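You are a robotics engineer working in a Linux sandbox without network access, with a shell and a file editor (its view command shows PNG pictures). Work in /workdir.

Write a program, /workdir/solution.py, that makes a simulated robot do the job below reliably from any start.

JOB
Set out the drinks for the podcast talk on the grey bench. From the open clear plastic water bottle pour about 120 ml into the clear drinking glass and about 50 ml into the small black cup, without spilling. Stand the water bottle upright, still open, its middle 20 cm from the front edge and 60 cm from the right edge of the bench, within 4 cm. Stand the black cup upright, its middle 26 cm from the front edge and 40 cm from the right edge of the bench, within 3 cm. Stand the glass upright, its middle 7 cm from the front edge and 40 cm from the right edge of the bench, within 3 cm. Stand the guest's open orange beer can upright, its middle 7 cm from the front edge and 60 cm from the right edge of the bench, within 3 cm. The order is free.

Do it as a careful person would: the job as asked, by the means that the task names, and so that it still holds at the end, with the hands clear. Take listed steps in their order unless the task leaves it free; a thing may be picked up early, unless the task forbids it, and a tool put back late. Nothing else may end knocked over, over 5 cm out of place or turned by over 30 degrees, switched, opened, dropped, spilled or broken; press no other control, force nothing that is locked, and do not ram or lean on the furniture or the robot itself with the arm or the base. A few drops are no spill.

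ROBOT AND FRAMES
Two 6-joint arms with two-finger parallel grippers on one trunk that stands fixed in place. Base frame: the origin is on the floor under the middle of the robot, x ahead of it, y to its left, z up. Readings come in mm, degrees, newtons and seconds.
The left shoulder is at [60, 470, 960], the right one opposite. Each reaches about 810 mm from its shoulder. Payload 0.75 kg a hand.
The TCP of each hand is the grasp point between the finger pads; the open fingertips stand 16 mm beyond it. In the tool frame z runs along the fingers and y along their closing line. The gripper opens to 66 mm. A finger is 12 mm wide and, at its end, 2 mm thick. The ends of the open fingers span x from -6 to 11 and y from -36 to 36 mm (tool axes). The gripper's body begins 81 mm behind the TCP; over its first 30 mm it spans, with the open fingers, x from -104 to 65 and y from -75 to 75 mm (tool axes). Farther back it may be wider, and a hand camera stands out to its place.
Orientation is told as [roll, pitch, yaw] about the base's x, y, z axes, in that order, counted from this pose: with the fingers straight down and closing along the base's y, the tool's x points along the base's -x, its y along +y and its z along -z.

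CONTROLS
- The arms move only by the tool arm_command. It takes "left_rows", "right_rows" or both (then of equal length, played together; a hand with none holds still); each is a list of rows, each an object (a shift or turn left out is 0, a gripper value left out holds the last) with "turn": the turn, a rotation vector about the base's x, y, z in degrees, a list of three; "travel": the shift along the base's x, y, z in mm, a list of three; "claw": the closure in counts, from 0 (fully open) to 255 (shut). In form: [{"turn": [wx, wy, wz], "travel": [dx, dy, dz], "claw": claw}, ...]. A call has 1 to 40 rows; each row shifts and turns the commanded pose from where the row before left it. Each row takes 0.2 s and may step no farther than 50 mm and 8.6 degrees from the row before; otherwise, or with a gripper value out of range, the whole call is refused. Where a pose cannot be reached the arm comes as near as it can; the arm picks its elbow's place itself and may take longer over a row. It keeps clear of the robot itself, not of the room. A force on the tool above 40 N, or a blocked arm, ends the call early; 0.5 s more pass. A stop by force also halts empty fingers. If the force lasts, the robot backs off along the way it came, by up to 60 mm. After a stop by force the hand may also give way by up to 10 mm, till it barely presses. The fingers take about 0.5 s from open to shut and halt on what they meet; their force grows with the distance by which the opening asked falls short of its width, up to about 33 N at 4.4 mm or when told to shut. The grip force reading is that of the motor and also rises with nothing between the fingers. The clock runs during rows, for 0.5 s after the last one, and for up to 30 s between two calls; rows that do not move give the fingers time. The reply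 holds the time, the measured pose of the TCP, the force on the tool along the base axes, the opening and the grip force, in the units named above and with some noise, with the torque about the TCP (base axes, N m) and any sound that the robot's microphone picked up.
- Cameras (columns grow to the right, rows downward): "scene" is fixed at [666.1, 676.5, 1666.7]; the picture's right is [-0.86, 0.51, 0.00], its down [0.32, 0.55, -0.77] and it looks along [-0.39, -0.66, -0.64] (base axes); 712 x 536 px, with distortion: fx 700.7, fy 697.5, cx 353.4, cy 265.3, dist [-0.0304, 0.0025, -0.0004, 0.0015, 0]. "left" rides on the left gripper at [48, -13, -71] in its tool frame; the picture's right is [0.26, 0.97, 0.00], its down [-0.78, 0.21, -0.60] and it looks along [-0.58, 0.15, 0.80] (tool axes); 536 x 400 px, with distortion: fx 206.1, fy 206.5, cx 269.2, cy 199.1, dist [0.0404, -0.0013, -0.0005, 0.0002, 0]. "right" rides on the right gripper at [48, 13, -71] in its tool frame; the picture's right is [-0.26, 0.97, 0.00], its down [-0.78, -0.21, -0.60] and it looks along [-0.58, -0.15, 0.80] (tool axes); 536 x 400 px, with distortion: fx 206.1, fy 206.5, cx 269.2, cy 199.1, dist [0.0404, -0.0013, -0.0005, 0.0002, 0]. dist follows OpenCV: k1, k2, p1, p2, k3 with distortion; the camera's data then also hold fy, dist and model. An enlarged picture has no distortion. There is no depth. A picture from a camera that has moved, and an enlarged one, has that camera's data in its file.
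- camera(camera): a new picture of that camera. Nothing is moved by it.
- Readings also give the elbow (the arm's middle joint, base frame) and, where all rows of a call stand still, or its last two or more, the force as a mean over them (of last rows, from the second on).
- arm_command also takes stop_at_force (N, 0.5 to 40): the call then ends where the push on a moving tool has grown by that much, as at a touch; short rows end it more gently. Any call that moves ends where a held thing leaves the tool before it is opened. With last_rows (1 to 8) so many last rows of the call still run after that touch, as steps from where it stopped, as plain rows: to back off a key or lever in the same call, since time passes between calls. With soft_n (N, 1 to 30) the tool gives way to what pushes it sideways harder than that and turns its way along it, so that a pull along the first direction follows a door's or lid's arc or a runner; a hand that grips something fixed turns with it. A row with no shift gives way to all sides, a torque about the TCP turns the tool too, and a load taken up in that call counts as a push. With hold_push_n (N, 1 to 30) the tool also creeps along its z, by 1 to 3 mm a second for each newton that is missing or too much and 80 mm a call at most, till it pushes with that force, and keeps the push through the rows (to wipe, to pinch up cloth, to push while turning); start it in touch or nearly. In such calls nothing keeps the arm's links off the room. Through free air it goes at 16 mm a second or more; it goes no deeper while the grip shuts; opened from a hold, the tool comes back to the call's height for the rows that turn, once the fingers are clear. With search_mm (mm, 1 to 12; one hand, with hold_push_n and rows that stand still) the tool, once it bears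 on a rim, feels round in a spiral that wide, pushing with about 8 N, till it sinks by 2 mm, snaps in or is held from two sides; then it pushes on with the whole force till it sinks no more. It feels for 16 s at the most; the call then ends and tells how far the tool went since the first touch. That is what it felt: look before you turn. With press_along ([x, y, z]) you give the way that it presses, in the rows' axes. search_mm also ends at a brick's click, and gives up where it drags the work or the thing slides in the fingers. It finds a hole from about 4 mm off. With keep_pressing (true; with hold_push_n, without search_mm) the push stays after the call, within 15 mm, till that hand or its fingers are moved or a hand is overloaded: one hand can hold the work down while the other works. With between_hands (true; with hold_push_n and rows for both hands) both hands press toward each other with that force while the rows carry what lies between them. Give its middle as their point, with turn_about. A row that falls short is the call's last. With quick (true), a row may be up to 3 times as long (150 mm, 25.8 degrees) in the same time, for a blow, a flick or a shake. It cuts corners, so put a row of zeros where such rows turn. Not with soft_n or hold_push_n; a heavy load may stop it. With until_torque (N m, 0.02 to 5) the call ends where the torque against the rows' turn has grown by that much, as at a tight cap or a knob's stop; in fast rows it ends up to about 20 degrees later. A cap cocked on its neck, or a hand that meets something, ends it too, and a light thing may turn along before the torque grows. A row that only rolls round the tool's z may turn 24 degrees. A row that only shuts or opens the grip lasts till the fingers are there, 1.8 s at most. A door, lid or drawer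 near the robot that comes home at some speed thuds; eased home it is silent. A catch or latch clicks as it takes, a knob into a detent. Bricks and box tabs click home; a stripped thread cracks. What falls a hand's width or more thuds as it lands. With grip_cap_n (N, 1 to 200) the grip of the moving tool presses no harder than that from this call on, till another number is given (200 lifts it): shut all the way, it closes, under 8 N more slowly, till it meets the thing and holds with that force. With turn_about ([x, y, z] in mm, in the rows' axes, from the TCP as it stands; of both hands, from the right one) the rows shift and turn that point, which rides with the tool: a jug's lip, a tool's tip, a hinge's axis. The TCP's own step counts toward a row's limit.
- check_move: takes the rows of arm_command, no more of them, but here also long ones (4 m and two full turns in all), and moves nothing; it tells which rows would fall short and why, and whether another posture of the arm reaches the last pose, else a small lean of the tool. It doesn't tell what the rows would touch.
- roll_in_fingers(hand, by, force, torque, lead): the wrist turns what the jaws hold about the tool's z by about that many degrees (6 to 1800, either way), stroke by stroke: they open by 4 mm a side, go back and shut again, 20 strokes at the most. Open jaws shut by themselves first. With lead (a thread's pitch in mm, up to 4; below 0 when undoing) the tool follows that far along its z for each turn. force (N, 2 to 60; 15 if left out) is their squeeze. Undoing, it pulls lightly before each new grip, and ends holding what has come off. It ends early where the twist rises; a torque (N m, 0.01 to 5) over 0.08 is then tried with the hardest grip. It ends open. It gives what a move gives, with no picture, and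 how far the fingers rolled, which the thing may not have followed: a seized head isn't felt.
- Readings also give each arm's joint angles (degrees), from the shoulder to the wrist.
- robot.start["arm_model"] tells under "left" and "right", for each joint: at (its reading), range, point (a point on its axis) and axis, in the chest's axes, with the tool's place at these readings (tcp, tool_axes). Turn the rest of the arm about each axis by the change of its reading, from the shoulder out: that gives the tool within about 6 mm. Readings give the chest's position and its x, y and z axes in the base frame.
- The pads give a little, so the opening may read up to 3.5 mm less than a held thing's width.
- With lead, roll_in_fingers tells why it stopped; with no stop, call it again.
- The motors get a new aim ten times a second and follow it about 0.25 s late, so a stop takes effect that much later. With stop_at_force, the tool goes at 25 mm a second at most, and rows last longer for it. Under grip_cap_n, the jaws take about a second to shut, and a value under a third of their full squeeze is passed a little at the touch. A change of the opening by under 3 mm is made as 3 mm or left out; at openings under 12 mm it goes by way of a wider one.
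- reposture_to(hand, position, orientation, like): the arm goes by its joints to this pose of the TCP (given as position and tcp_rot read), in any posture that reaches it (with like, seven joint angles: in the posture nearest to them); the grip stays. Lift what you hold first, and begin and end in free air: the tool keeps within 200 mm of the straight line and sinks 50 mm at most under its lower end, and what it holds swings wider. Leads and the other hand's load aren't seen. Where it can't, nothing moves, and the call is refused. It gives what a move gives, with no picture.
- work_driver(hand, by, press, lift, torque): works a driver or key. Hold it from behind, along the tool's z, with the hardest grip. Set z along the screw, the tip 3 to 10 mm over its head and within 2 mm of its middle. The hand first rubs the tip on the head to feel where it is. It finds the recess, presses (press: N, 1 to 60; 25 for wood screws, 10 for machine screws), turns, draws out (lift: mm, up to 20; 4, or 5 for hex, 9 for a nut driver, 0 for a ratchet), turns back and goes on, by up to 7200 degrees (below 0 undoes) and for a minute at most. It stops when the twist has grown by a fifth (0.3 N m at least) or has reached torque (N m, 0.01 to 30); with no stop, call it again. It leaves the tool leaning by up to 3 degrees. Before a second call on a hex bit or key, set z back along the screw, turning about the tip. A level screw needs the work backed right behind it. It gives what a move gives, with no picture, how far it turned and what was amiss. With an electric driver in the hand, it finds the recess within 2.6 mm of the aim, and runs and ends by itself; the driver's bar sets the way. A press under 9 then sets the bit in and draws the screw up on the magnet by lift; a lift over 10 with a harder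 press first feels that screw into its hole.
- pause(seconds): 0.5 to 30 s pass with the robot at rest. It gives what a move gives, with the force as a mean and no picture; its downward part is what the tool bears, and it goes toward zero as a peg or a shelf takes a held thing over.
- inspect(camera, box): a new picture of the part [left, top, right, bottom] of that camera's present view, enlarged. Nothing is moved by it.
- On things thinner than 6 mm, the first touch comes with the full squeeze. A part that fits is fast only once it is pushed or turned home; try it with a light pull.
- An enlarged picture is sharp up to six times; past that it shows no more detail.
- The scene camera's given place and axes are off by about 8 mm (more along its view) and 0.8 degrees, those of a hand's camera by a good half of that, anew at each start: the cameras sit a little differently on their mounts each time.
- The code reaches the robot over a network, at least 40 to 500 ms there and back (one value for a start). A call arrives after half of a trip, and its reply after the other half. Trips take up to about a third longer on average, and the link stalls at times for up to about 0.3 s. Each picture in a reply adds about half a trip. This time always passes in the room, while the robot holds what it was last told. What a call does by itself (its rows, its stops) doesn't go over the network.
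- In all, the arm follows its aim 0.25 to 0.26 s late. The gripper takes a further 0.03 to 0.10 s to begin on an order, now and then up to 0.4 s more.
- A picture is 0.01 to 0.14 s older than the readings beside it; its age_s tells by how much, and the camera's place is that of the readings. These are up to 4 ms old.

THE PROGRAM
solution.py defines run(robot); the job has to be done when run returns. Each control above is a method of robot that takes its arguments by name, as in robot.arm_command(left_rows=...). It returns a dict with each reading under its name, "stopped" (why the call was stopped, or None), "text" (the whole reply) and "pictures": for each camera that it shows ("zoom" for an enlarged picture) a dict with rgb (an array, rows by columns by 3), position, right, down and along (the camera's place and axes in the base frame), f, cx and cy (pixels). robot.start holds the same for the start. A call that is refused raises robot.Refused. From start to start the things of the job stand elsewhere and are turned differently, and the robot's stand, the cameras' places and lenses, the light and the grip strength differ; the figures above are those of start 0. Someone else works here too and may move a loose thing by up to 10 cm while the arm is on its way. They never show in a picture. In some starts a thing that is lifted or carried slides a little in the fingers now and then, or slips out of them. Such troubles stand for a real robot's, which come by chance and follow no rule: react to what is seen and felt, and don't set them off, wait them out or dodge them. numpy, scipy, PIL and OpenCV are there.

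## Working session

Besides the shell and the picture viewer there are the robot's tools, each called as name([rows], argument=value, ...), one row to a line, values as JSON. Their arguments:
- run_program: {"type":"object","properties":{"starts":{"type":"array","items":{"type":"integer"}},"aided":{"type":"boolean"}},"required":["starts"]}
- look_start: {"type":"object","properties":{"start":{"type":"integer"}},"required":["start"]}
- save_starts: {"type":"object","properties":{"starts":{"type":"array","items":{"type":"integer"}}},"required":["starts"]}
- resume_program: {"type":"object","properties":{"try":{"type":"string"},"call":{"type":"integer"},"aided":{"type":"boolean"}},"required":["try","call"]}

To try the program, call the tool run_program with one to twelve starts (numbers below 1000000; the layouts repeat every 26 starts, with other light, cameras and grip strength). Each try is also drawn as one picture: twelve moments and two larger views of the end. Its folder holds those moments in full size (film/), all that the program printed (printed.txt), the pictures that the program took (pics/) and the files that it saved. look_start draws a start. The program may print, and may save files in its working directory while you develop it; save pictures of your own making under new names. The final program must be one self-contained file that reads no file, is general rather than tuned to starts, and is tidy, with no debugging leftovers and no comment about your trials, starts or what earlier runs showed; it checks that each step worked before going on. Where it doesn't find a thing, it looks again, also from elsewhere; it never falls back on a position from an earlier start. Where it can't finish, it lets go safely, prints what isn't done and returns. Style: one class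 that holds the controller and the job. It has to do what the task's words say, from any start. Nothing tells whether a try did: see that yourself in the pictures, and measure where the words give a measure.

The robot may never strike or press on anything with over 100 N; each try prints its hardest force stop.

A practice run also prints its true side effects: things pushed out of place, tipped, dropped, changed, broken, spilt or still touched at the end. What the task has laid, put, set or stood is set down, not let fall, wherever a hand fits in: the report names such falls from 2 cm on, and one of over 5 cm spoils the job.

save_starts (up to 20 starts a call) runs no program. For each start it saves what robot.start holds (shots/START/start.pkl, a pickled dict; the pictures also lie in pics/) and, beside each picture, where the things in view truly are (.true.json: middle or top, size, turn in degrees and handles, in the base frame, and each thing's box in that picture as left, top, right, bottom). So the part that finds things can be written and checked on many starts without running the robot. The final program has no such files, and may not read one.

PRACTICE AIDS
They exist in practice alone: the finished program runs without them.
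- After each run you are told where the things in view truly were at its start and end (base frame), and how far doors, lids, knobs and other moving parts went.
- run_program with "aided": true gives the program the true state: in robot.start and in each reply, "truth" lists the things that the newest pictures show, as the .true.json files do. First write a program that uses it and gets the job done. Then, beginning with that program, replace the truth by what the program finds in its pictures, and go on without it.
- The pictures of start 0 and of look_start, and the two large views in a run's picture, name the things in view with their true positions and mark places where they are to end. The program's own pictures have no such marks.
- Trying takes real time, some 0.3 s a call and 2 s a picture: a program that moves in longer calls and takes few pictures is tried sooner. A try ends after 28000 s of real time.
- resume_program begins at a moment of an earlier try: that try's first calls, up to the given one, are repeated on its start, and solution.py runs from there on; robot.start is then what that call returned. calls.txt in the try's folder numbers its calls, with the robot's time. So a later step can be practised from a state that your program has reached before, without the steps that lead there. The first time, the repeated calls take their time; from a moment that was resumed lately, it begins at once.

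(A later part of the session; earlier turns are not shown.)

View /workdir/dev/m0.png

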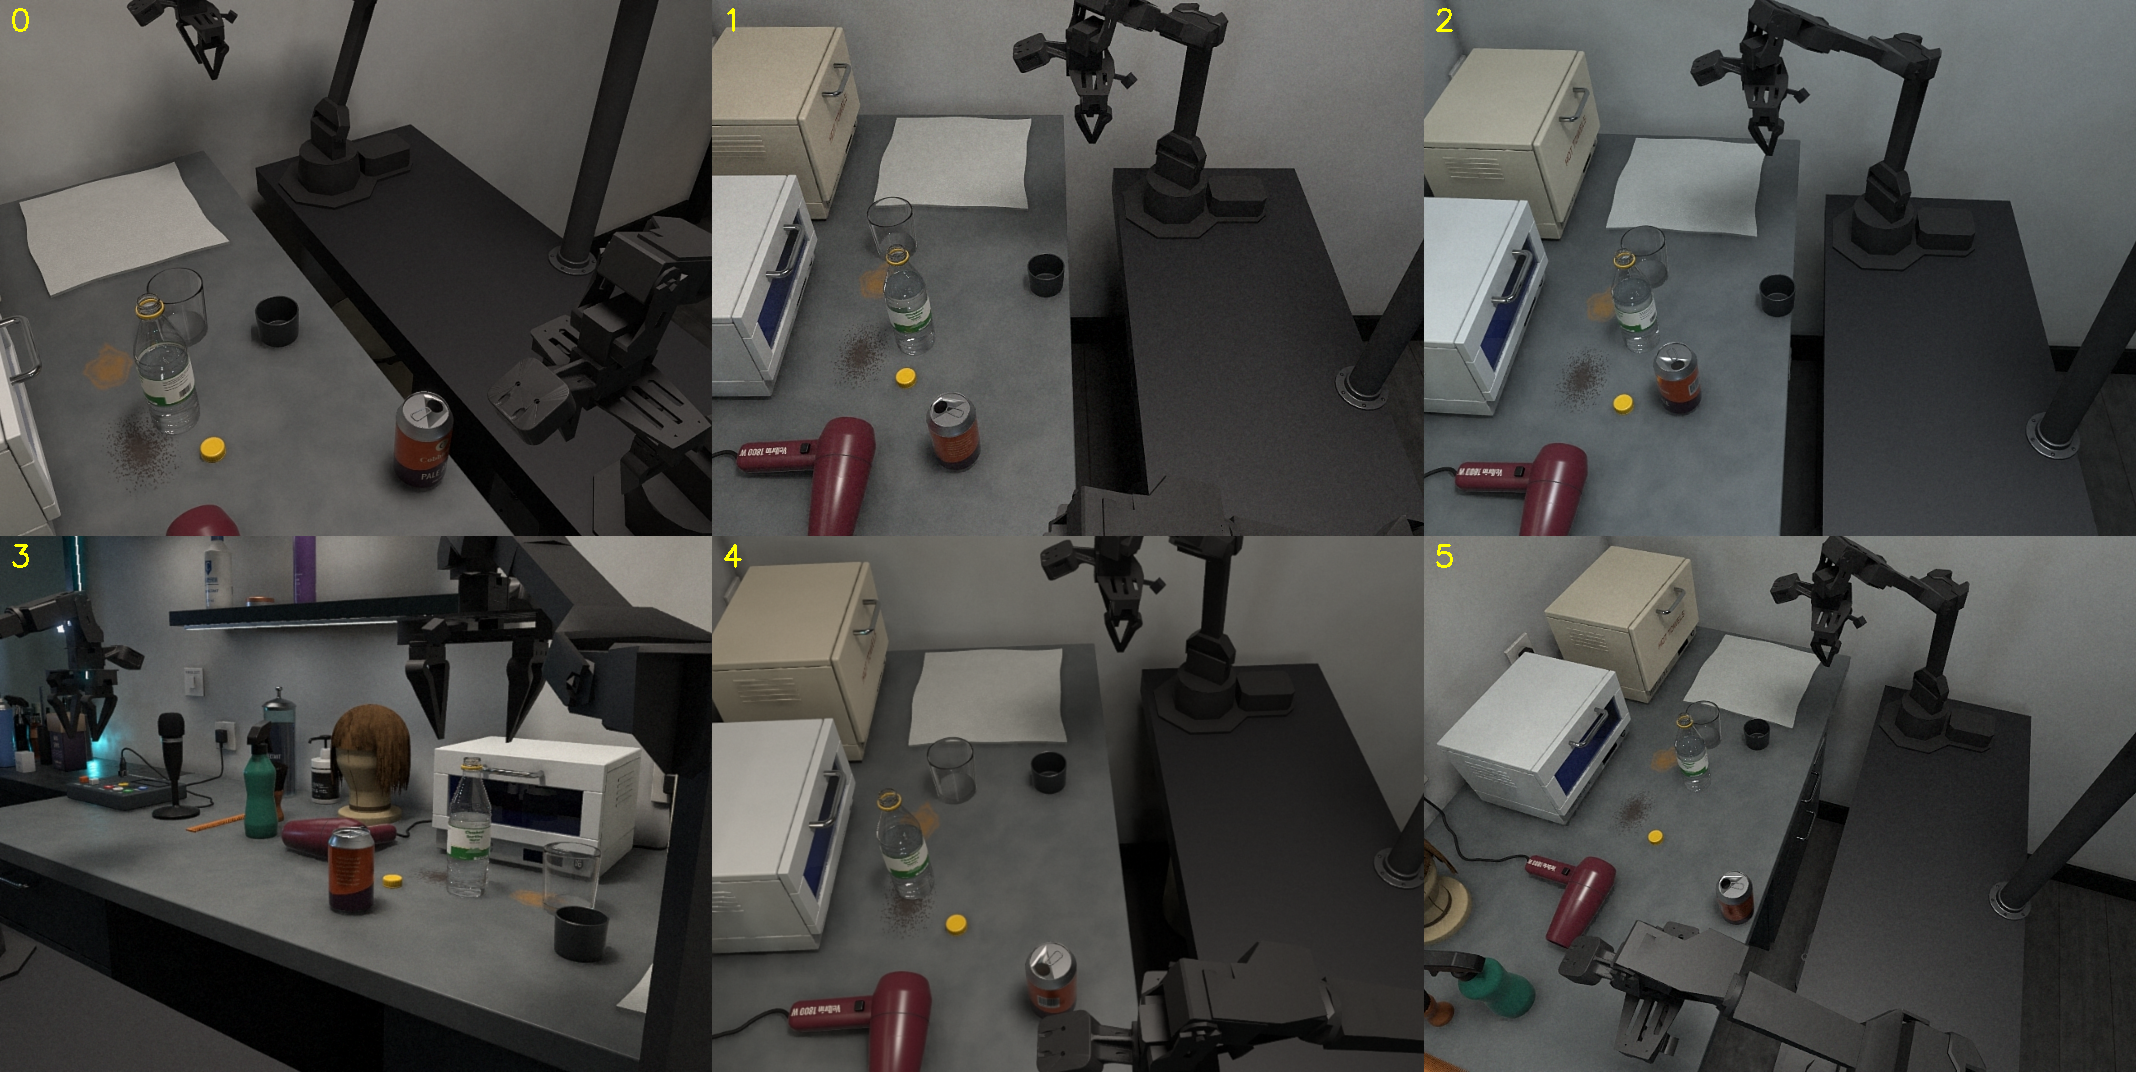

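View /workdir/dev/m1.png

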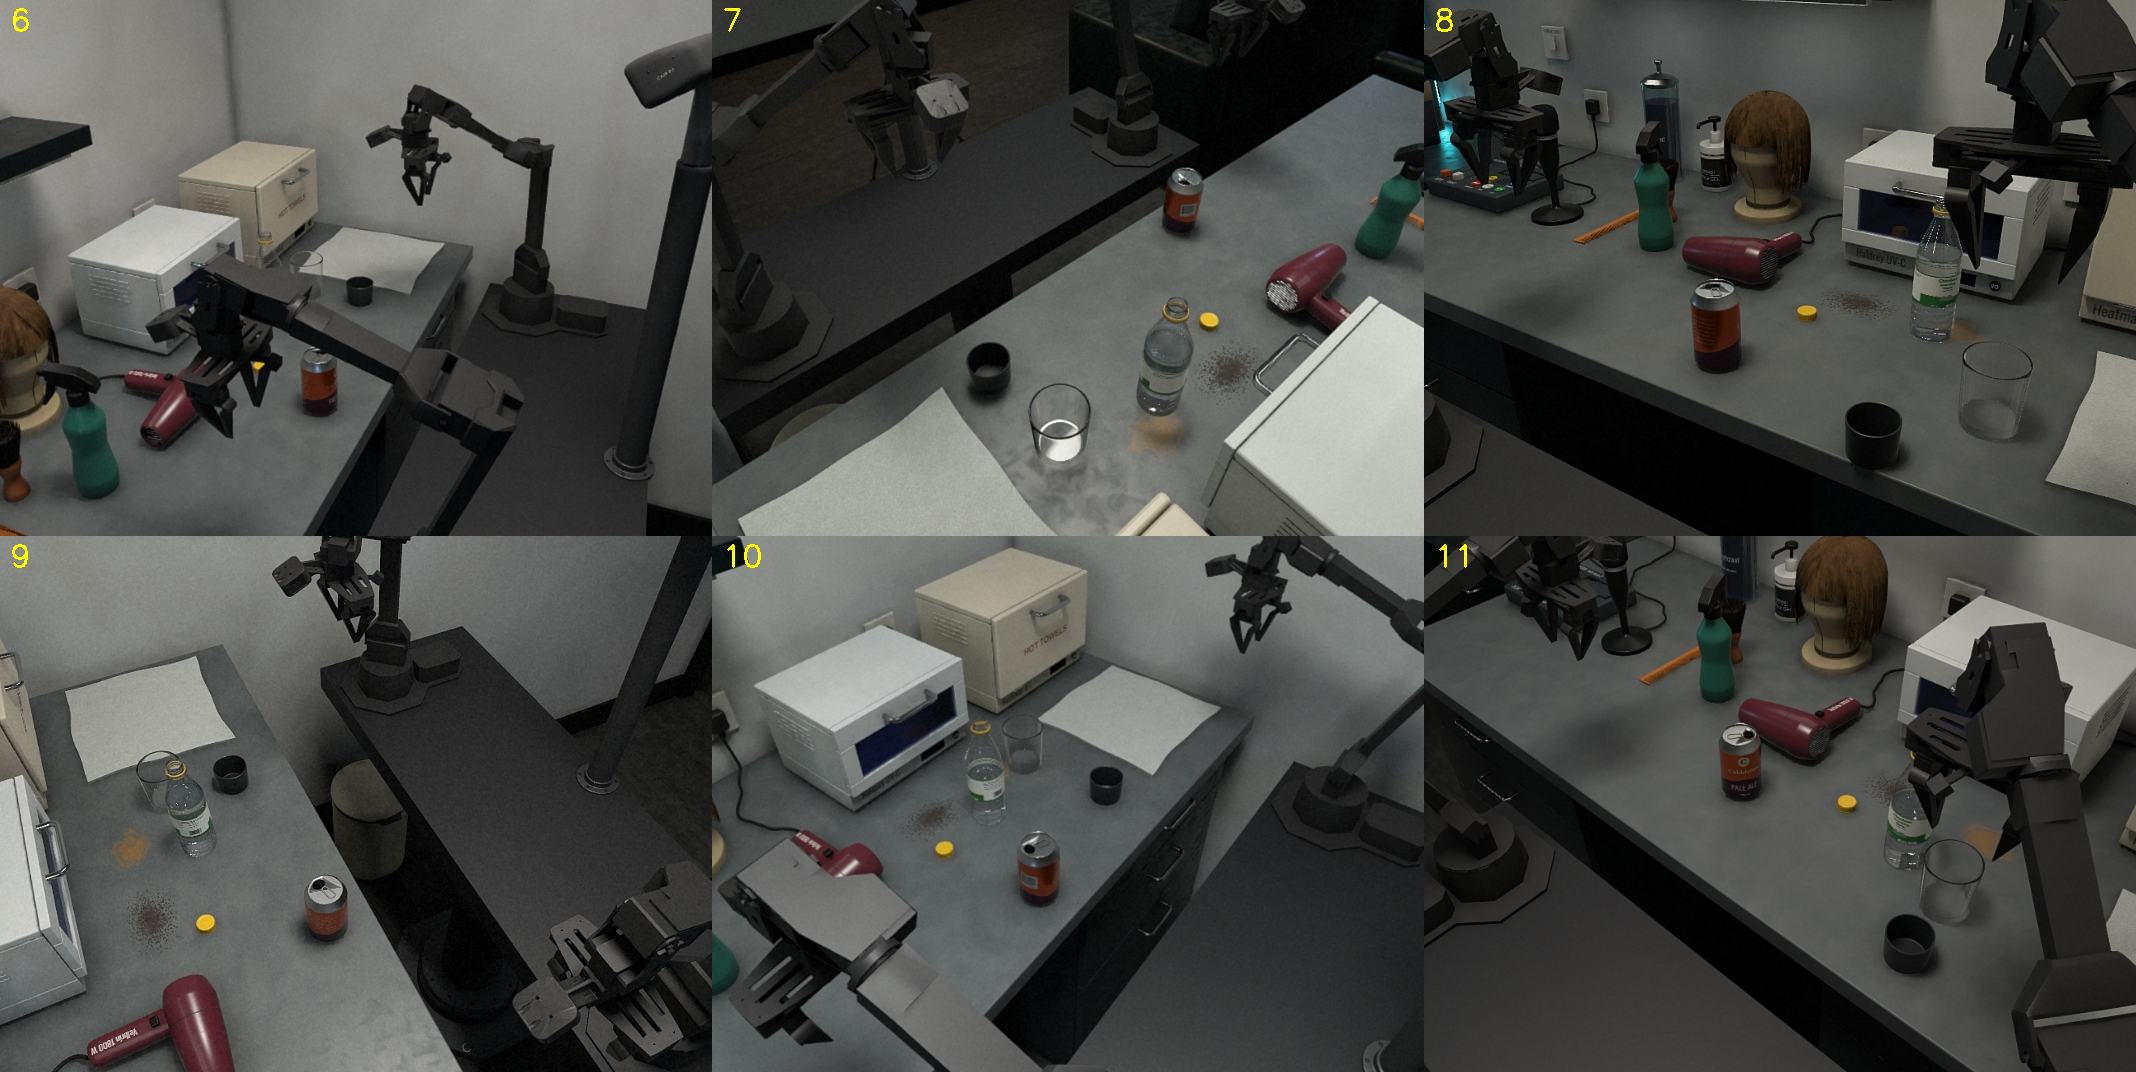

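View /workdir/dev/m2.png

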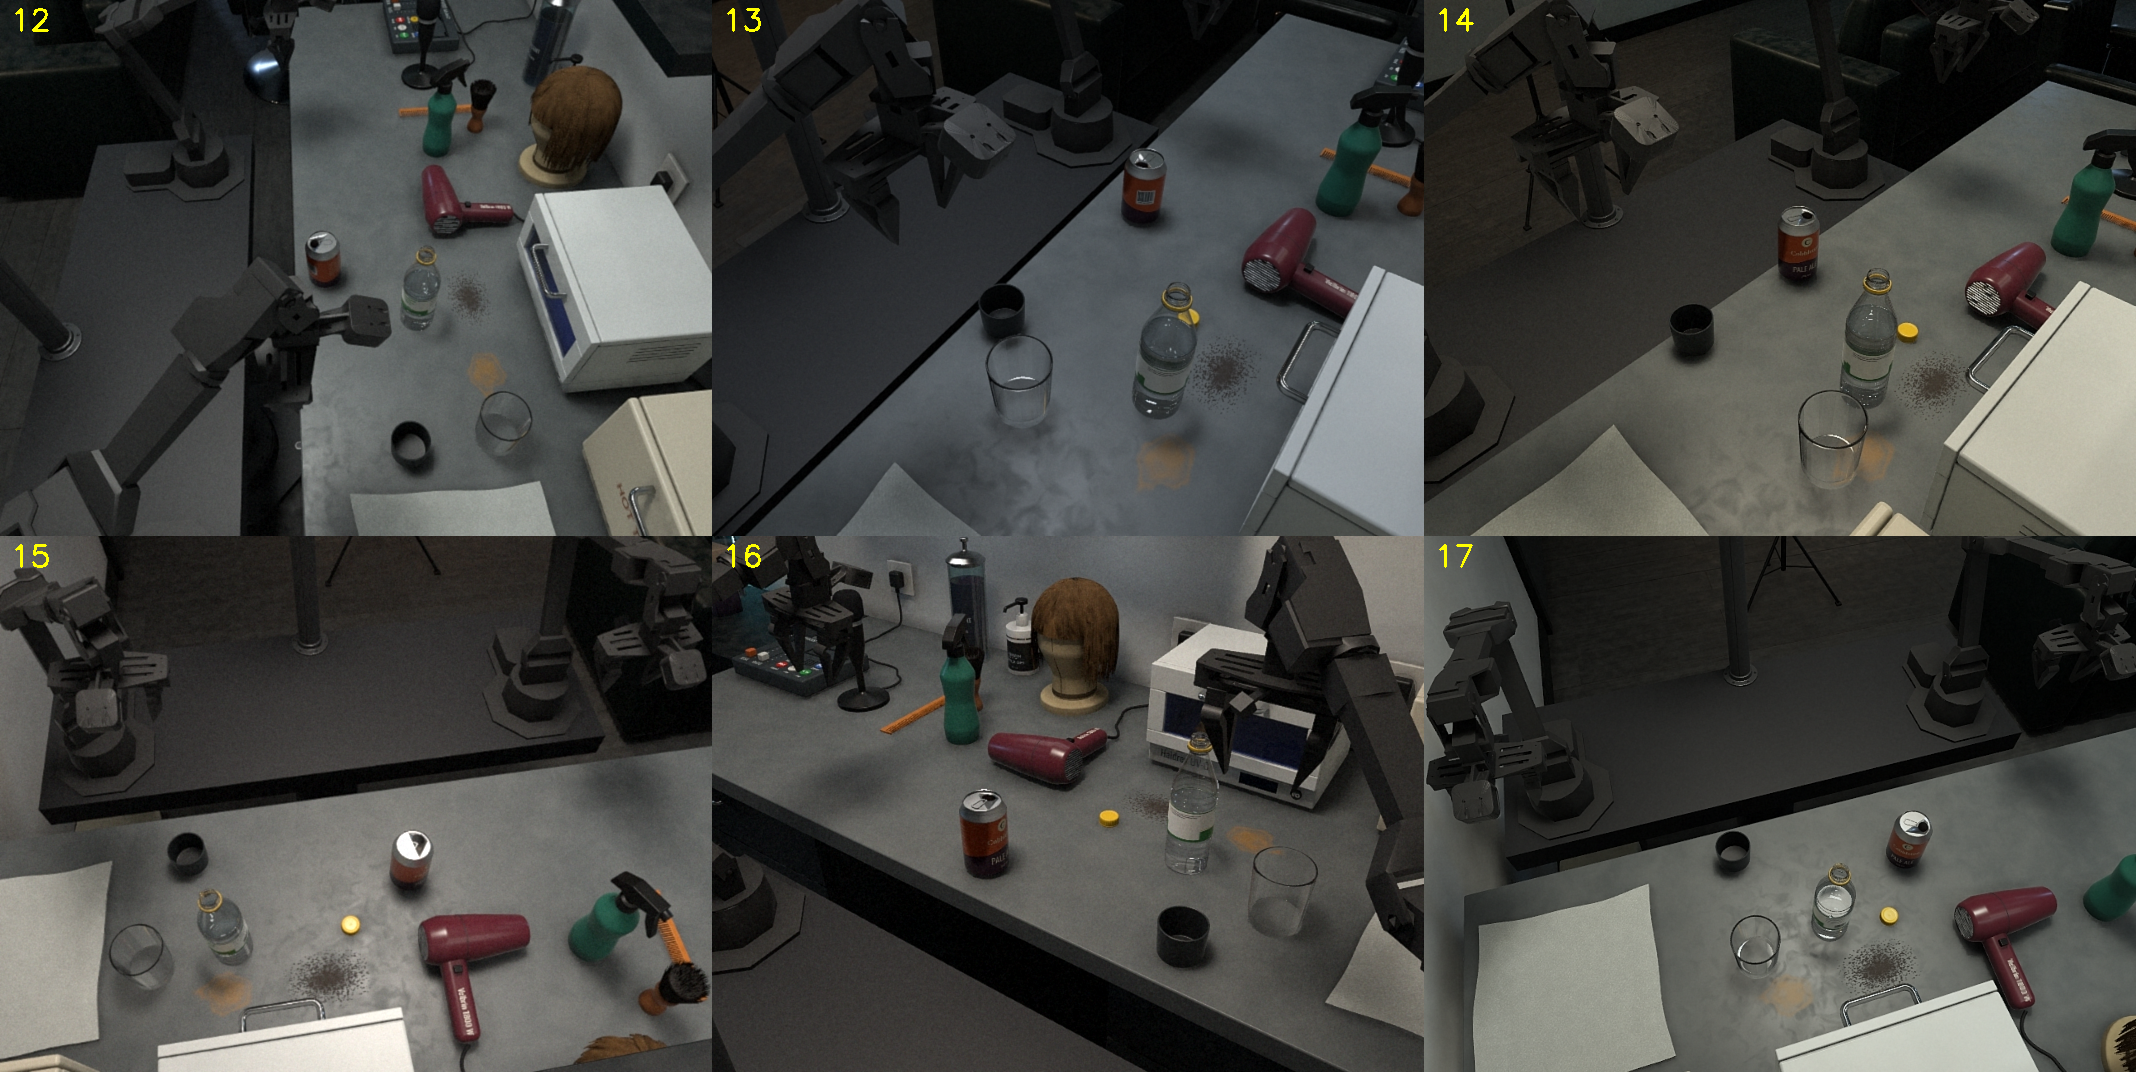

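View /workdir/dev/m3.png

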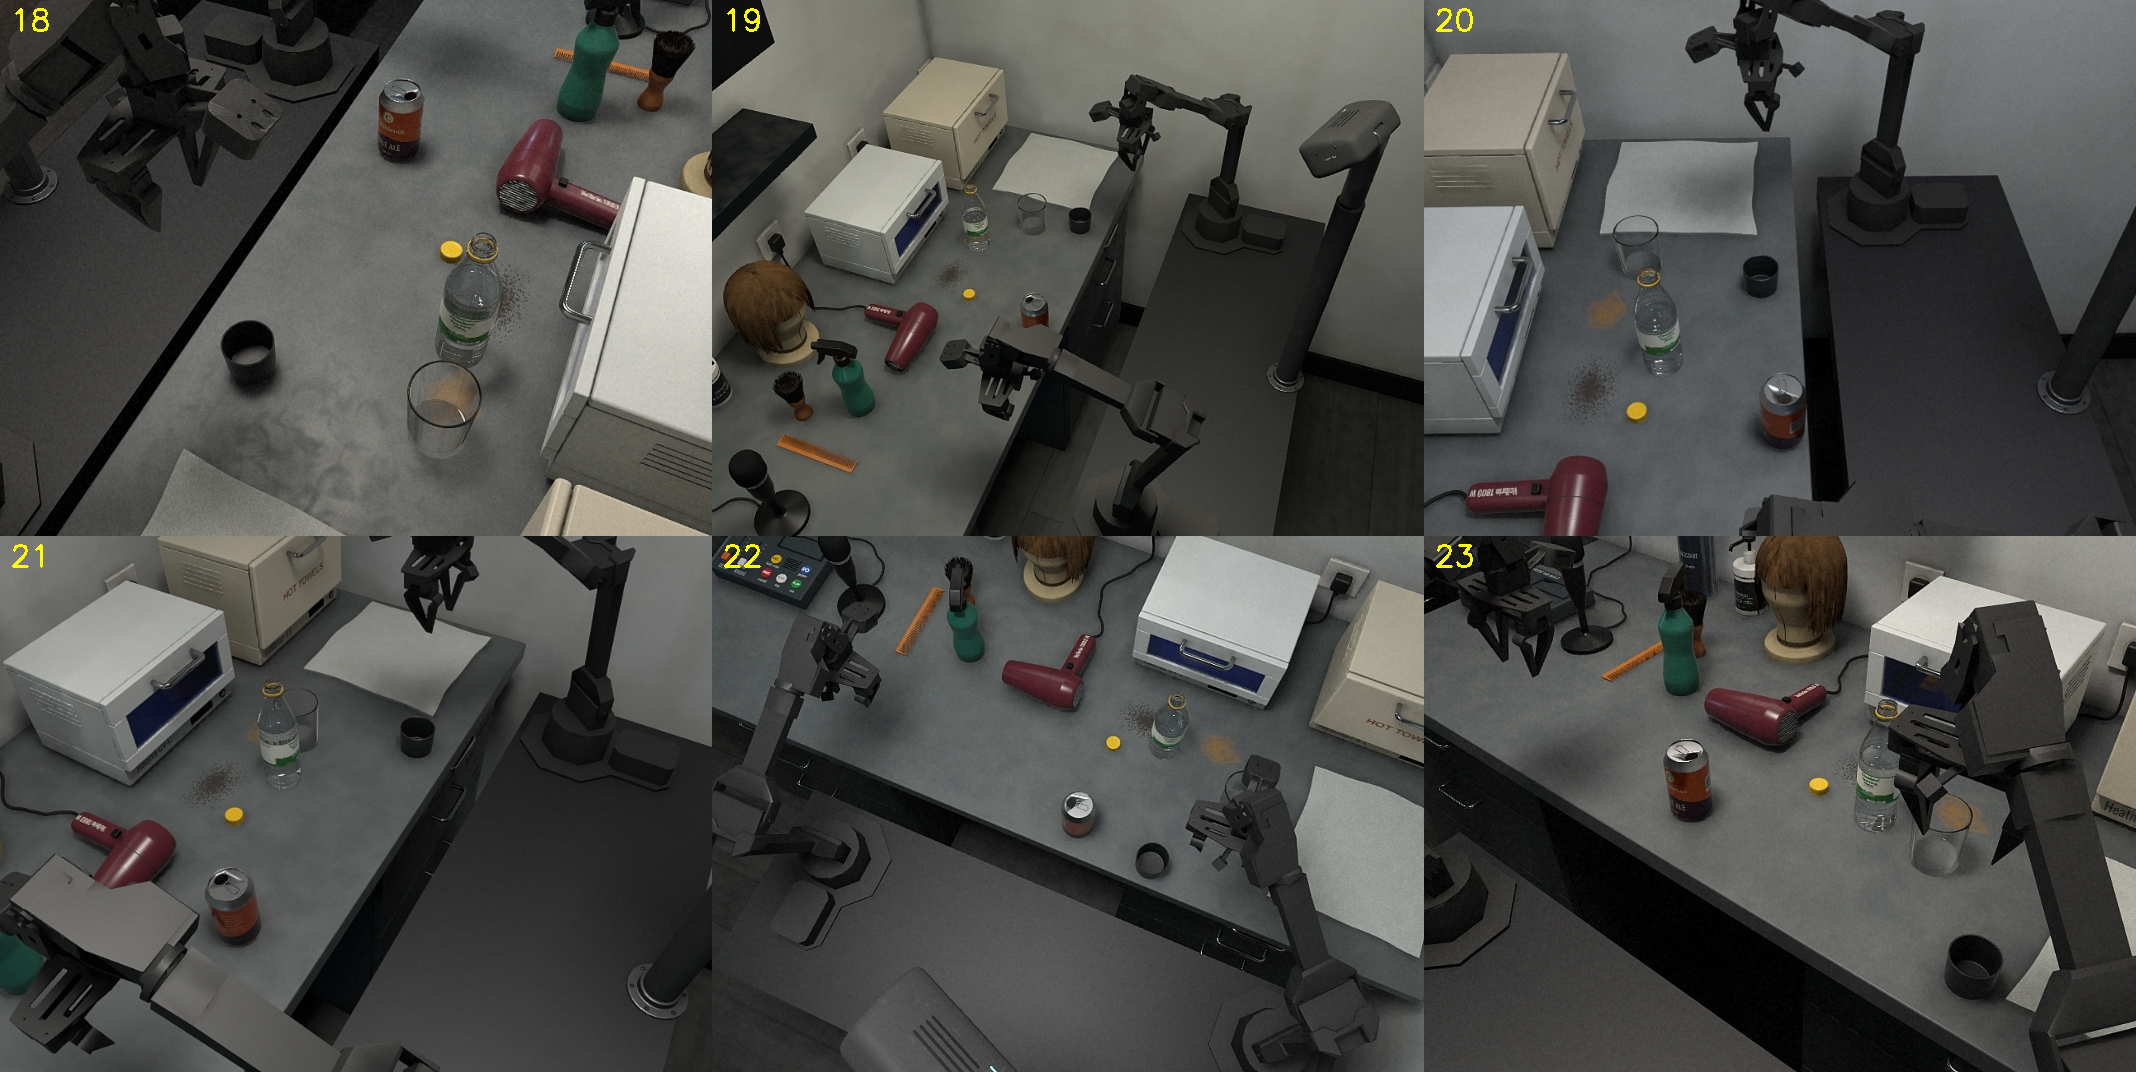

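```bash
cd /workdir; cat > solution.py <<'E'
import numpy as np, json, pickle
def run(robot):
    s=robot.start
    print(json.dumps(s.get('truth'),default=str))
    T={t['name']:t for t in (s['truth']['things'] if isinstance(s['truth'],dict) else s['truth'])}
    p=s['pictures']['scene']
    for n in ['water bottle','glass','mixing cup','open beer can']:
        c=np.array(T[n]['centre'])-p['position']
        z=c@p['along']; u=p['cx']+p['f']*(c@p['right'])/z; v=p['cy']+p['f']*(c@p['down'])/z
        h=(T[n]['size'][2]/2+20)*p['f']/z
        r=robot.inspect(camera='scene',box=[int(u-h),int(v-h),int(u+h),int(v+h)])
        print(r['text']); print({k:(v if k!='rgb' else v.shape) for k,v in r['pictures']['zoom'].items()})
    r=robot.arm_command(right_rows=[{'travel':[0,10,0]}]*3)
    print(r.keys()); print(r['text']); print(r['pictures'].keys())
    r=robot.check_move(right_rows=[{'travel':[0,0,100],'turn':[0,-90,0]},{'travel':[400,0,0]},{'travel':[400,0,0]}])
    print(r.keys()); print(r['text'])
    r=robot.pause(seconds=1)
    print(r.keys()); print(r['text'])
    r=robot.camera(camera='right')
    print(r.keys()); print(r['text'])
    print([x for x in dir(robot) if not x.startswith('_')])
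E
```

```text
(no output)
```

run_program(starts=[3], aided=true)

```text
start 3: the program ran to its end; ended at 4 s after 8 calls; force stops 0; side effects: none; picture: runs/003_start3/film.png
truly, at the start (base frame, mm): water bottle middle [591.0, -81.0, 1021.0], turned -48.0 degrees; glass middle [612.0, -233.0, 961.0], turned 45.0 degrees; mixing cup middle [479.0, -292.0, 940.0], turned 171.0 degrees; open beer can middle [433.0, 26.0, 972.0], turned 74.0 degrees; green spray bottle trigger middle [678.0, 424.0, 1105.0], turned to -0.0 degrees (shut 0.0, open 20.0); green spray bottle middle [647.0, 413.0, 1032.0], turned -160.0 degrees; foam windscreen middle [650.0, 695.0, 1126.0], turned -90.0 degrees; desk microphone middle [650.0, 695.0, 1022.0], turned -90.0 degrees; cutting comb middle [665.0, 550.0, 917.0], turned 0.0 degrees
truly, at the end (base frame, mm): water bottle middle [591.0, -81.0, 1021.0], turned -48.0 degrees; glass middle [612.0, -233.0, 961.0], turned 45.0 degrees; mixing cup middle [479.0, -292.0, 940.0], turned 171.0 degrees; open beer can middle [433.0, 26.0, 972.0], turned 74.0 degrees; green spray bottle trigger middle [678.0, 424.0, 1105.0], turned to -0.0 degrees (shut 0.0, open 20.0); green spray bottle middle [647.0, 413.0, 1032.0], turned -160.0 degrees; foam windscreen middle [650.0, 695.0, 1126.0], turned -90.0 degrees; desk microphone middle [650.0, 695.0, 1022.0], turned -90.0 degrees; cutting comb middle [665.0, 550.0, 917.0], turned 0.0 degrees
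truly, parts that move: green spray bottle trigger turns from 0 (shut) to 20 (open) degrees: -0 at the start, -0 to -0 on the way, -0 at the end
torque', 'right_gripper_width', 'right_grip_force', 'right_joint angles', 'right_elbow', "right joints allow a turn about the tool's z of", 'chest position', 'chest axes', 'truth', 'pictures'])
time_s: 1.9
left_position: [300.1, 470.0, 1158.1]
left_tcp_rot: [0.1, 0.3, -0.2]
left_wrist_force: [1.1, 0.2, 0.8]
left_wrist_torque: [0.06, 0.01, 0.0]
left_gripper_width: 66.0
left_grip_force: 0.1
left_joint angles: [0.0, -19.3, 0.0, 90.9, -0.1, 108.9, -0.2]
left_elbow: [17.1, 470.0, 1263.0]
right_position: [260.1, -211.1, 1216.1]
right_tcp_rot: [-0.2, -0.1, 0.1]
right_wrist_force: [-8.5, -11.3, -16.0]
right_wrist_torque: [0.29, -0.11, 0.1]
right_gripper_width: 66.0
right_grip_force: 0.2
right_joint angles: [52.4, 2.6, 0.0, 55.4, -0.2, 122.1, 52.2]
right_elbow: [104.9, -412.0, 1257.0]
right joints allow a turn about the tool's z of: [120.0, -220.0]
chest position: [-0.0, -0.1, 960.1]
chest axes: [[1.0, 0.0, 0.0], [0.0, 1.0, 0.0], [0.0, 0.0, 1.0]]
dict_keys([])
dict_keys(['stopped', 'text', 'right hand would fall short', 'truth', 'pictures'])
right hand would fall short: row 3 (row 3: the arm is stretched; short by 386.0 mm and 0.0 degrees; no clear posture reaches the last pose from here)
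dict_keys(['stopped', 'text', 'time_s', 'left_position', 'left_tcp_rot', 'left_wrist_force', 'left_mean force', 'left_wrist_torque', 'left_gripper_width', 'left_grip_force', 'left_joint angles', 'left_elbow', 'right_position', 'right_tcp_rot', 'right_wrist_force', 'right_mean force', 'right_wrist_torque', 'right_gripper_width', 'right_grip_force', 'right_joint angles', 'right_elbow', 'chest position', 'chest axes', 'truth', 'pictures'])
time_s: 3.5
left_position: [300.1, 470.0, 1158.0]
left_tcp_rot: [0.1, 0.3, -0.2]
left_wrist_force: [0.8, 0.5, 0.7]
left_mean force: [0.83, 0.41, 0.77]
left_wrist_torque: [0.05, 0.0, -0.03]
left_gripper_width: 66.0
left_grip_force: 0.0
left_joint angles: [0.0, -19.3, 0.0, 90.9, -0.1, 108.9, -0.2]
left_elbow: [17.1, 470.0, 1263.0]
right_position: [260.0, -210.6, 1215.7]
right_tcp_rot: [-0.2, -0.1, 0.1]
right_wrist_force: [-7.5, -10.4, -13.5]
right_mean force: [-7.35, -11.3, -14.56]
right_wrist_torque: [0.21, -0.07, 0.08]
right_gripper_width: 66.0
right_grip_force: 0.1
right_joint angles: [52.5, 2.7, 0.0, 55.3, -0.2, 122.1, 52.2]
right_elbow: [104.9, -412.0, 1257.0]
chest position: [-0.0, -0.1, 960.1]
chest axes: [[1.0, 0.0, 0.0], [0.0, 1.0, 0.0], [0.0, 0.0, 1.0]]
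dict_keys(['stopped', 'text', 'taken', 'truth', 'pictures'])
taken
['Refused', 'start']
```

```bash
cd /workdir; ls -R runs/003_start3 | head -40; head -c 4500 runs/003_start3/printed.txt; cat runs/003_start3/calls.txt; cat > dev/mont.py <<'E'
import sys, cv2, numpy as np
def mont(files,out,cols=3,h=None,gain=1.0,label=True):
    ims=[]
    for f in files:
        im=cv2.imread(f) if isinstance(f,str) else f
        if h: im=cv2.resize(im,(int(im.shape[1]*h/im.shape[0]),h),interpolation=cv2.INTER_AREA if h<im.shape[0] else cv2.INTER_CUBIC)
        if gain!=1: im=(255*(im/255.)**(1/gain)).astype(np.uint8)
        if label and isinstance(f,str): cv2.putText(im,f.split('/')[-1][:-4],(4,14),0,0.45,(0,255,255),1)
        ims.append(im)
    H=max(i.shape[0] for i in ims); W=max(i.shape[1] for i in ims)
    rows=(len(ims)+cols-1)//cols
    M=np.zeros((rows*H,cols*W,3),np.uint8)
    for k,i in enumerate(ims): M[k//cols*H:k//cols*H+i.shape[0],k%cols*W:k%cols*W+i.shape[1]]=i
    cv2.imwrite(out,M)
if __name__=='__main__':
    import argparse
    a=argparse.ArgumentParser(); a.add_argument('f',nargs='+'); a.add_argument('-c',type=int,default=3); a.add_argument('-H',type=int); a.add_argument('-g',type=float,default=1.); a.add_argument('-o',default='/workdir/dev/m.png')
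    a=a.parse_args(); mont(a.f,a.o,a.c,a.H,a.g)
E
python3 dev/mont.py runs/003_start3/pics/*zoom*.png -c 2 -g 1.3
```

```text
runs/003_start3:
calls.txt
film
film.png
pics
printed.txt
solution.py

runs/003_start3/film:
00_0s.png
01_0s.png
02_0s.png
03_0s.png
04_0s.png
05_0s.png
06_4s.png
07_4s.png
08_4s.png
09_4s.png
10_4s.png
11_4s.png

runs/003_start3/pics:
000_left.json
000_left.png
000_right.json
000_right.png
000_scene.json
000_scene.png
001_zoom.json
001_zoom.png
002_zoom.json
002_zoom.png
003_zoom.json
003_zoom.png
004_zoom.json
004_zoom.png
008_right.json
008_right.png
[{"name": "water bottle", "centre": [591.0, -81.0, 1021.0], "size": [64.0, 64.0, 213.0], "yaw": -48.0, "tilt": 0, "foot_top_z": [915.0, 1128.0]}, {"name": "glass", "centre": [612.0, -233.0, 961.0], "size": [80.0, 78.0, 92.0], "yaw": 45.0, "tilt": 0, "foot_top_z": [915.0, 1007.0]}, {"name": "mixing cup", "centre": [479.0, -292.0, 940.0], "size": [64.0, 62.0, 50.0], "yaw": 171.0, "tilt": 0, "foot_top_z": [915.0, 965.0]}, {"name": "open beer can", "centre": [433.0, 26.0, 972.0], "size": [66.0, 64.0, 115.0], "yaw": 74.0, "tilt": 0, "foot_top_z": [915.0, 1030.0]}, {"name": "green spray bottle trigger", "centre": [678.0, 424.0, 1105.0], "handles": [[684.0, 426.0, 1100.0]], "moves": "turns", "axis": [-0.34, 0.94, 0.0], "pivot": [670.0, 421.0, 1127.0], "now": -0.0, "shut_open": [0.0, 20.0]}, {"name": "green spray bottle", "centre": [647.0, 413.0, 1032.0], "size": [86.0, 70.0, 234.0], "yaw": -160.0, "tilt": 0, "foot_top_z": [915.0, 1149.0]}, {"name": "foam windscreen", "centre": [650.0, 695.0, 1126.0], "size": [58.0, 56.0, 50.0], "yaw": -90.0, "tilt": 0, "foot_top_z": [1101.0, 1151.0]}, {"name": "desk microphone", "centre": [650.0, 695.0, 1022.0], "size": [110.0, 110.0, 215.0], "yaw": -90.0, "tilt": 0, "foot_top_z":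 [915.0, 1130.0]}, {"name": "cutting comb", "centre": [665.0, 550.0, 917.0], "size": [190.0, 30.0, 4.0], "yaw": 0.0, "tilt": 0, "foot_top_z": [915.0, 919.0]}]
3.22 times; it has an f, cx and cy of its own
{'position': array([-286.7, -508.7, 1273.9]), 'right': array([ 0.5935, -0.8049,  0.    ]), 'down': array([-0.1749, -0.129 , -0.9761]), 'along': array([ 0.7856,  0.5793, -0.2173]), 'f': 2103.2, 'cx': -17.3, 'cy': 188.9, 'age_s': 0.042, 'rgb': (539, 712, 3)}
5.73 times; it has an f, cx and cy of its own
{'position': array([-286.7, -508.7, 1273.9]), 'right': array([ 0.5935, -0.8049,  0.    ]), 'down': array([-0.1749, -0.129 , -0.9761]), 'along': array([ 0.7856,  0.5793, -0.2173]), 'f': 3741.8, 'cx': -892.5, 'cy': -183.2, 'age_s': 0.026, 'rgb': (539, 712, 3)}
7.27 times; it has an f, cx and cy of its own
{'position': array([-286.7, -508.7, 1273.9]), 'right': array([ 0.5935, -0.8049,  0.    ]), 'down': array([-0.1749, -0.129 , -0.9761]), 'along': array([ 0.7856,  0.5793, -0.2173]), 'f': 4744.0, 'cx': -1308.3, 'cy': -707.9, 'age_s': 0.039, 'rgb': (539, 712, 3)}
4.96 times; it has an f, cx and cy of its own
{'position': array([-286.7, -508.7, 1273.9]), 'right': array([ 0.5935, -0.8049,  0.    ]), 'down': array([-0.1749, -0.129 , -0.9761]), 'along': array([ 0.7856,  0.5793, -0.2173]), 'f': 3234.9, 'cx': 370.5, 'cy': -73.1, 'age_s': 0.013, 'rgb': (539, 712, 3)}
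dict_keys(['stopped', 'text', 'time_s', 'left_position', 'left_tcp_rot', 'left_wrist_force', 'left_wrist_torque', 'left_gripper_width', 'left_grip_force', 'left_joint angles', 'left_elbow', 'right_position', 'right_tcp_rot', 'right_wrist_force', 'right_wrist_torque', 'right_gripper_width', 'right_grip_force', 'right_joint angles', 'right_elbow', "right joints allow a turn about the tool's z of", 'chest position', 'chest axes', 'truth', 'pictures'])
time_s: 1.9
left_position: [300.1, 470.0, 1158.1]
left_tcp_rot: [0.1, 0.3, -0.2]
left_wrist_force: [1.1, 0.2, 0.8]
left_wrist_torque: [0.06, 0.01, 0.0]
left_gripper_width: 66.0
left_grip_force: 0.1
left_joint angles: [0.0, -19.3, 0.0, 90.9, -0.1, 108.9, -0.2]
left_elbow: [17.1, 470.0, 1263.0]
right_position: [260.1, -211.1, 1216.1]
right_tcp_rot: [-0.2, -0.1, 0.1]
right_wrist_force: [-8.5, -11.3, -16.0]
right_wrist_torque: [0.29, -0.11, 0.1]
right_gripper_width: 66.0
right_grip_force: 0.2
right_joint angles: [52.4, 2.6, 0.0, 55.4, -0.2, 122.1, 52.2]
right_elbow: [104.9, -412.0, 1257.0]
right joints allow a turn about the tool's z of: [120.0, -220.0]
chest position: [-0.0, -0.1, 960.1]
chest axes: [[1.0, 0.0, 0.0], [0.0, 1.0, 0.0], [0.0, 0.0, 1.0]]
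dict_keys([])
dict_keys(['stopped', 'text', 'right hand would fall short', 'truth', 'pictures'])
right hand would fall short: row 3 (row 3: the arm is stretched; short by 386.0 mm and 0.0 degrees; no clear posture reaches the last pose from here)
dict_keys(['stopped', 'text', 'time_s', 'left_position', 'left_tcp_rot', 'left_wrist_force', 'left_mean force', 'left_wrist_torque', 'left_gripper_width', 'left_grip_force', 'left_joint angles', 'left_elbow', 'right_position', 'right_tcp_rot', 'right_wrist_force', 'right_mean force', 'right_wrist_torque', 'right_gripper_width', 'right_grip_force', 'right_joint angles', 'right_elbow', 'chest position', 'chest axes', 'truth', 'pictures'])1 0.1 s inspect
2 0.2 s inspect
3 0.4 s inspect
4 0.6 s inspect
5 1.9 s arm_command
6 1.9 s check_move
7 3.5 s pause
8 3.6 s camera
```

View /workdir/dev/m.png

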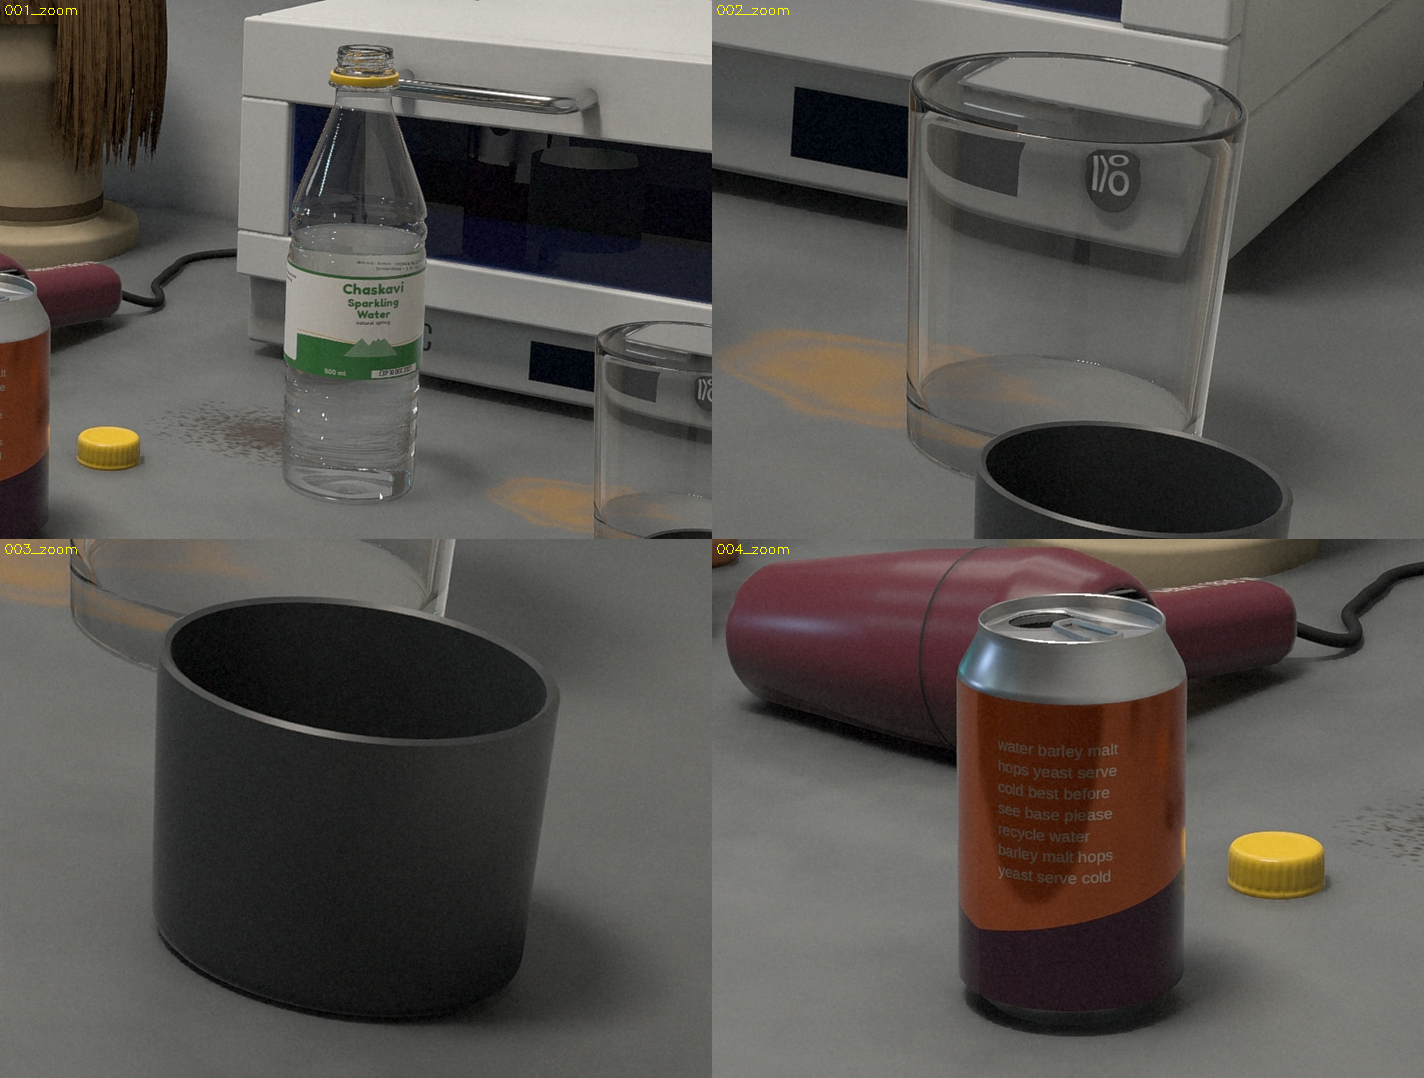

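```bash
cd /workdir
cat > dev/lib.py <<'E'
import numpy as np, json, pickle, cv2
from scipy.spatial.transform import Rotation as Rot
R0=np.diag([-1.,1,-1])
SH={'left':np.array([60.,470,960]),'right':np.array([60.,-470,960])}
def rv(v): return Rot.from_rotvec(np.asarray(v,float),degrees=True).as_matrix()
def torv(R): return Rot.from_matrix(R).as_rotvec(degrees=True)
def rpy2R(a): return Rot.from_euler('xyz',a,degrees=True).as_matrix()@R0
def ori(az,down,roll=0):
    """fingers point along azimuth az, 'down' degrees below the horizontal, rolled about them"""
    return rv([0,0,az])@rv([0,down-90,0])@R0@rv([0,0,roll])
def azim(h,p): return np.degrees(np.arctan2(p[1]-SH[h][1],p[0]-SH[h][0]))
class D:
    def __init__(s,robot):
        s.r=robot; s.last=robot.start; s.log=[]
        s.cmd={h:s.pose(h) for h in SH}; s.truth={}; s.upd(robot.start)
    def upd(s,r):
        if 'left_position' in r: s.last=r
        for t in r.get('truth') or []: s.truth[t['name']]=t
        return r
    def pose(s,h): return np.array(s.last[h+'_position'],float),rpy2R(s.last[h+'_tcp_rot'])
    def rows(s,h,p,R,v=40,w=8):
        p0,Ra=s.cmd[h]; d=np.asarray(p,float)-p0; t=torv(R@Ra.T)
        n=max(1,int(np.ceil(max(np.linalg.norm(d)/v,np.linalg.norm(t)/w))))
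        s.cmd[h]=(np.asarray(p,float),R)
        return [{'travel':(d/n).tolist(),'turn':(t/n).tolist()} for _ in range(n)]
    def play(s,h,rows,**k):
        for i in range(0,len(rows),40):
            r=s.upd(s.r.arm_command(**{h+'_rows':rows[i:i+40]},**k))
            if r['stopped']: print('STOPPED',r['stopped']); s.cmd[h]=s.pose(h); break
        return r
    def go(s,h,p,R=None,v=40,w=8,say=True,**k):
        R=s.cmd[h][1] if R is None else R
        r=s.play(h,s.rows(h,p,R,v,w),**k)
        if say: s.say(h)
        return r
    def say(s,h,tag=''):
        q,Q=s.pose(h); p,R=s.cmd[h]
        print(tag,'t',s.last['time_s'],h,'at',q,'err',np.round(q-p,1),np.round(torv(Q@R.T),1),'J',s.last[h+'_joint angles'],'F',s.last[h+'_wrist_force'],'w',s.last[h+'_gripper_width'],s.last[h+'_grip_force'])
    def settle(s,h,p,R,n=2):
        for i in range(n):
            q,Q=s.pose(h); c,C=s.cmd[h]
            s.go(h,c+(p-q),R@Q.T@C,say=False)
        q,Q=s.pose(h); print('settled',np.round(q-p,1),np.round(torv(Q@R.T),1))
    def claw(s,h,c,n=3,**k):
        r=s.play(h,[{'claw':c}]*n,**k); s.say(h,'claw'); return r
    def rec(s,tag,r,key):
        p=dict(r['pictures'][key]); s.upd(r)
        s.log.append(dict(tag=tag,pic=p,state={k:v for k,v in s.last.items() if k not in('pictures','text','truth','arm_model')},truth=dict(s.truth)))
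        return p
    def cam(s,c,tag=''): return s.rec(c+':'+tag,s.r.camera(camera=c),c)
    def zoom(s,c,box,tag=''): return s.rec(c+'Z:'+tag,s.r.inspect(camera=c,box=[int(b) for b in box]),'zoom')
    def zoom3(s,c,P,half,tag='',ref=None):
        p=ref or s.r.start['pictures']['scene']
        (u,v),z=proj(p,P); k=half*p['f']/z; H,W=p['rgb'].shape[:2]
        return s.zoom(c,[max(0,u-k*1.33),max(0,v-k),min(W,u+k*1.33),min(H,v+k)],tag)
    def xy(s,n): return np.array(s.truth[n]['centre'][:2])
    def save(s): pickle.dump(s.log,open('log.pkl','wb'))
def proj(p,P):
    c=np.asarray(P,float)-p['position']; z=c@p['along']; x=c@p['right']/z; y=c@p['down']/z
    if 'dist' in p:
        k1,k2,p1,p2,k3=p['dist']; r=x*x+y*y; g=1+k1*r+k2*r*r
        x,y=x*g+2*p1*x*y+p2*(r+2*x*x),y*g+p1*(r+2*y*y)+2*p2*x*y
    return np.stack([p['cx']+p['f']*x,p['cy']+p.get('fy',p['f'])*y],-1),z
E
cat > dev/e1.py <<'E'
def run(robot):
    d=D(robot); h='right'
    b=d.xy('water bottle'); az=azim(h,b); u=np.array([np.cos(np.radians(az)),np.sin(np.radians(az))])
    d.cam('right','start'); d.cam('scene')
    d.zoom3('scene',d.pose(h)[0]+[0,0,60],110,'grip')
    for r,z,dn in [(330,1250,90),(400,1250,90),(450,1250,80),(450,1230,60),(480,1200,45),(500,1150,30),(520,1100,20)]:
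        p=np.r_[SH[h][:2]+u*r,z]
        d.go(h,p,ori(az,dn)); d.cam('right',f'{r} {z} {dn}')
    d.go(h,p+[0,0,0]); d.go(h,p+[0,0,0])
    d.settle(h,p,ori(az,dn)); d.cam('right'); d.cam('scene')
    d.zoom3('scene',d.pose(h)[0],110,'grip')
    d.go(h,p+[0,0,80],ori(az,10,90)); d.cam('right');d.zoom3('scene',d.pose(h)[0],110,'grip')
    d.claw(h,255);d.cam('right');d.zoom3('scene',d.pose(h)[0],110,'grip')
    d.save()
E
cat > dev/b.sh <<'E'
#!/bin/bash
cat /workdir/dev/lib.py /workdir/dev/$1.py > /workdir/solution.py
E
chmod +x dev/b.sh; dev/b.sh e1
```

```text
(no output)
```

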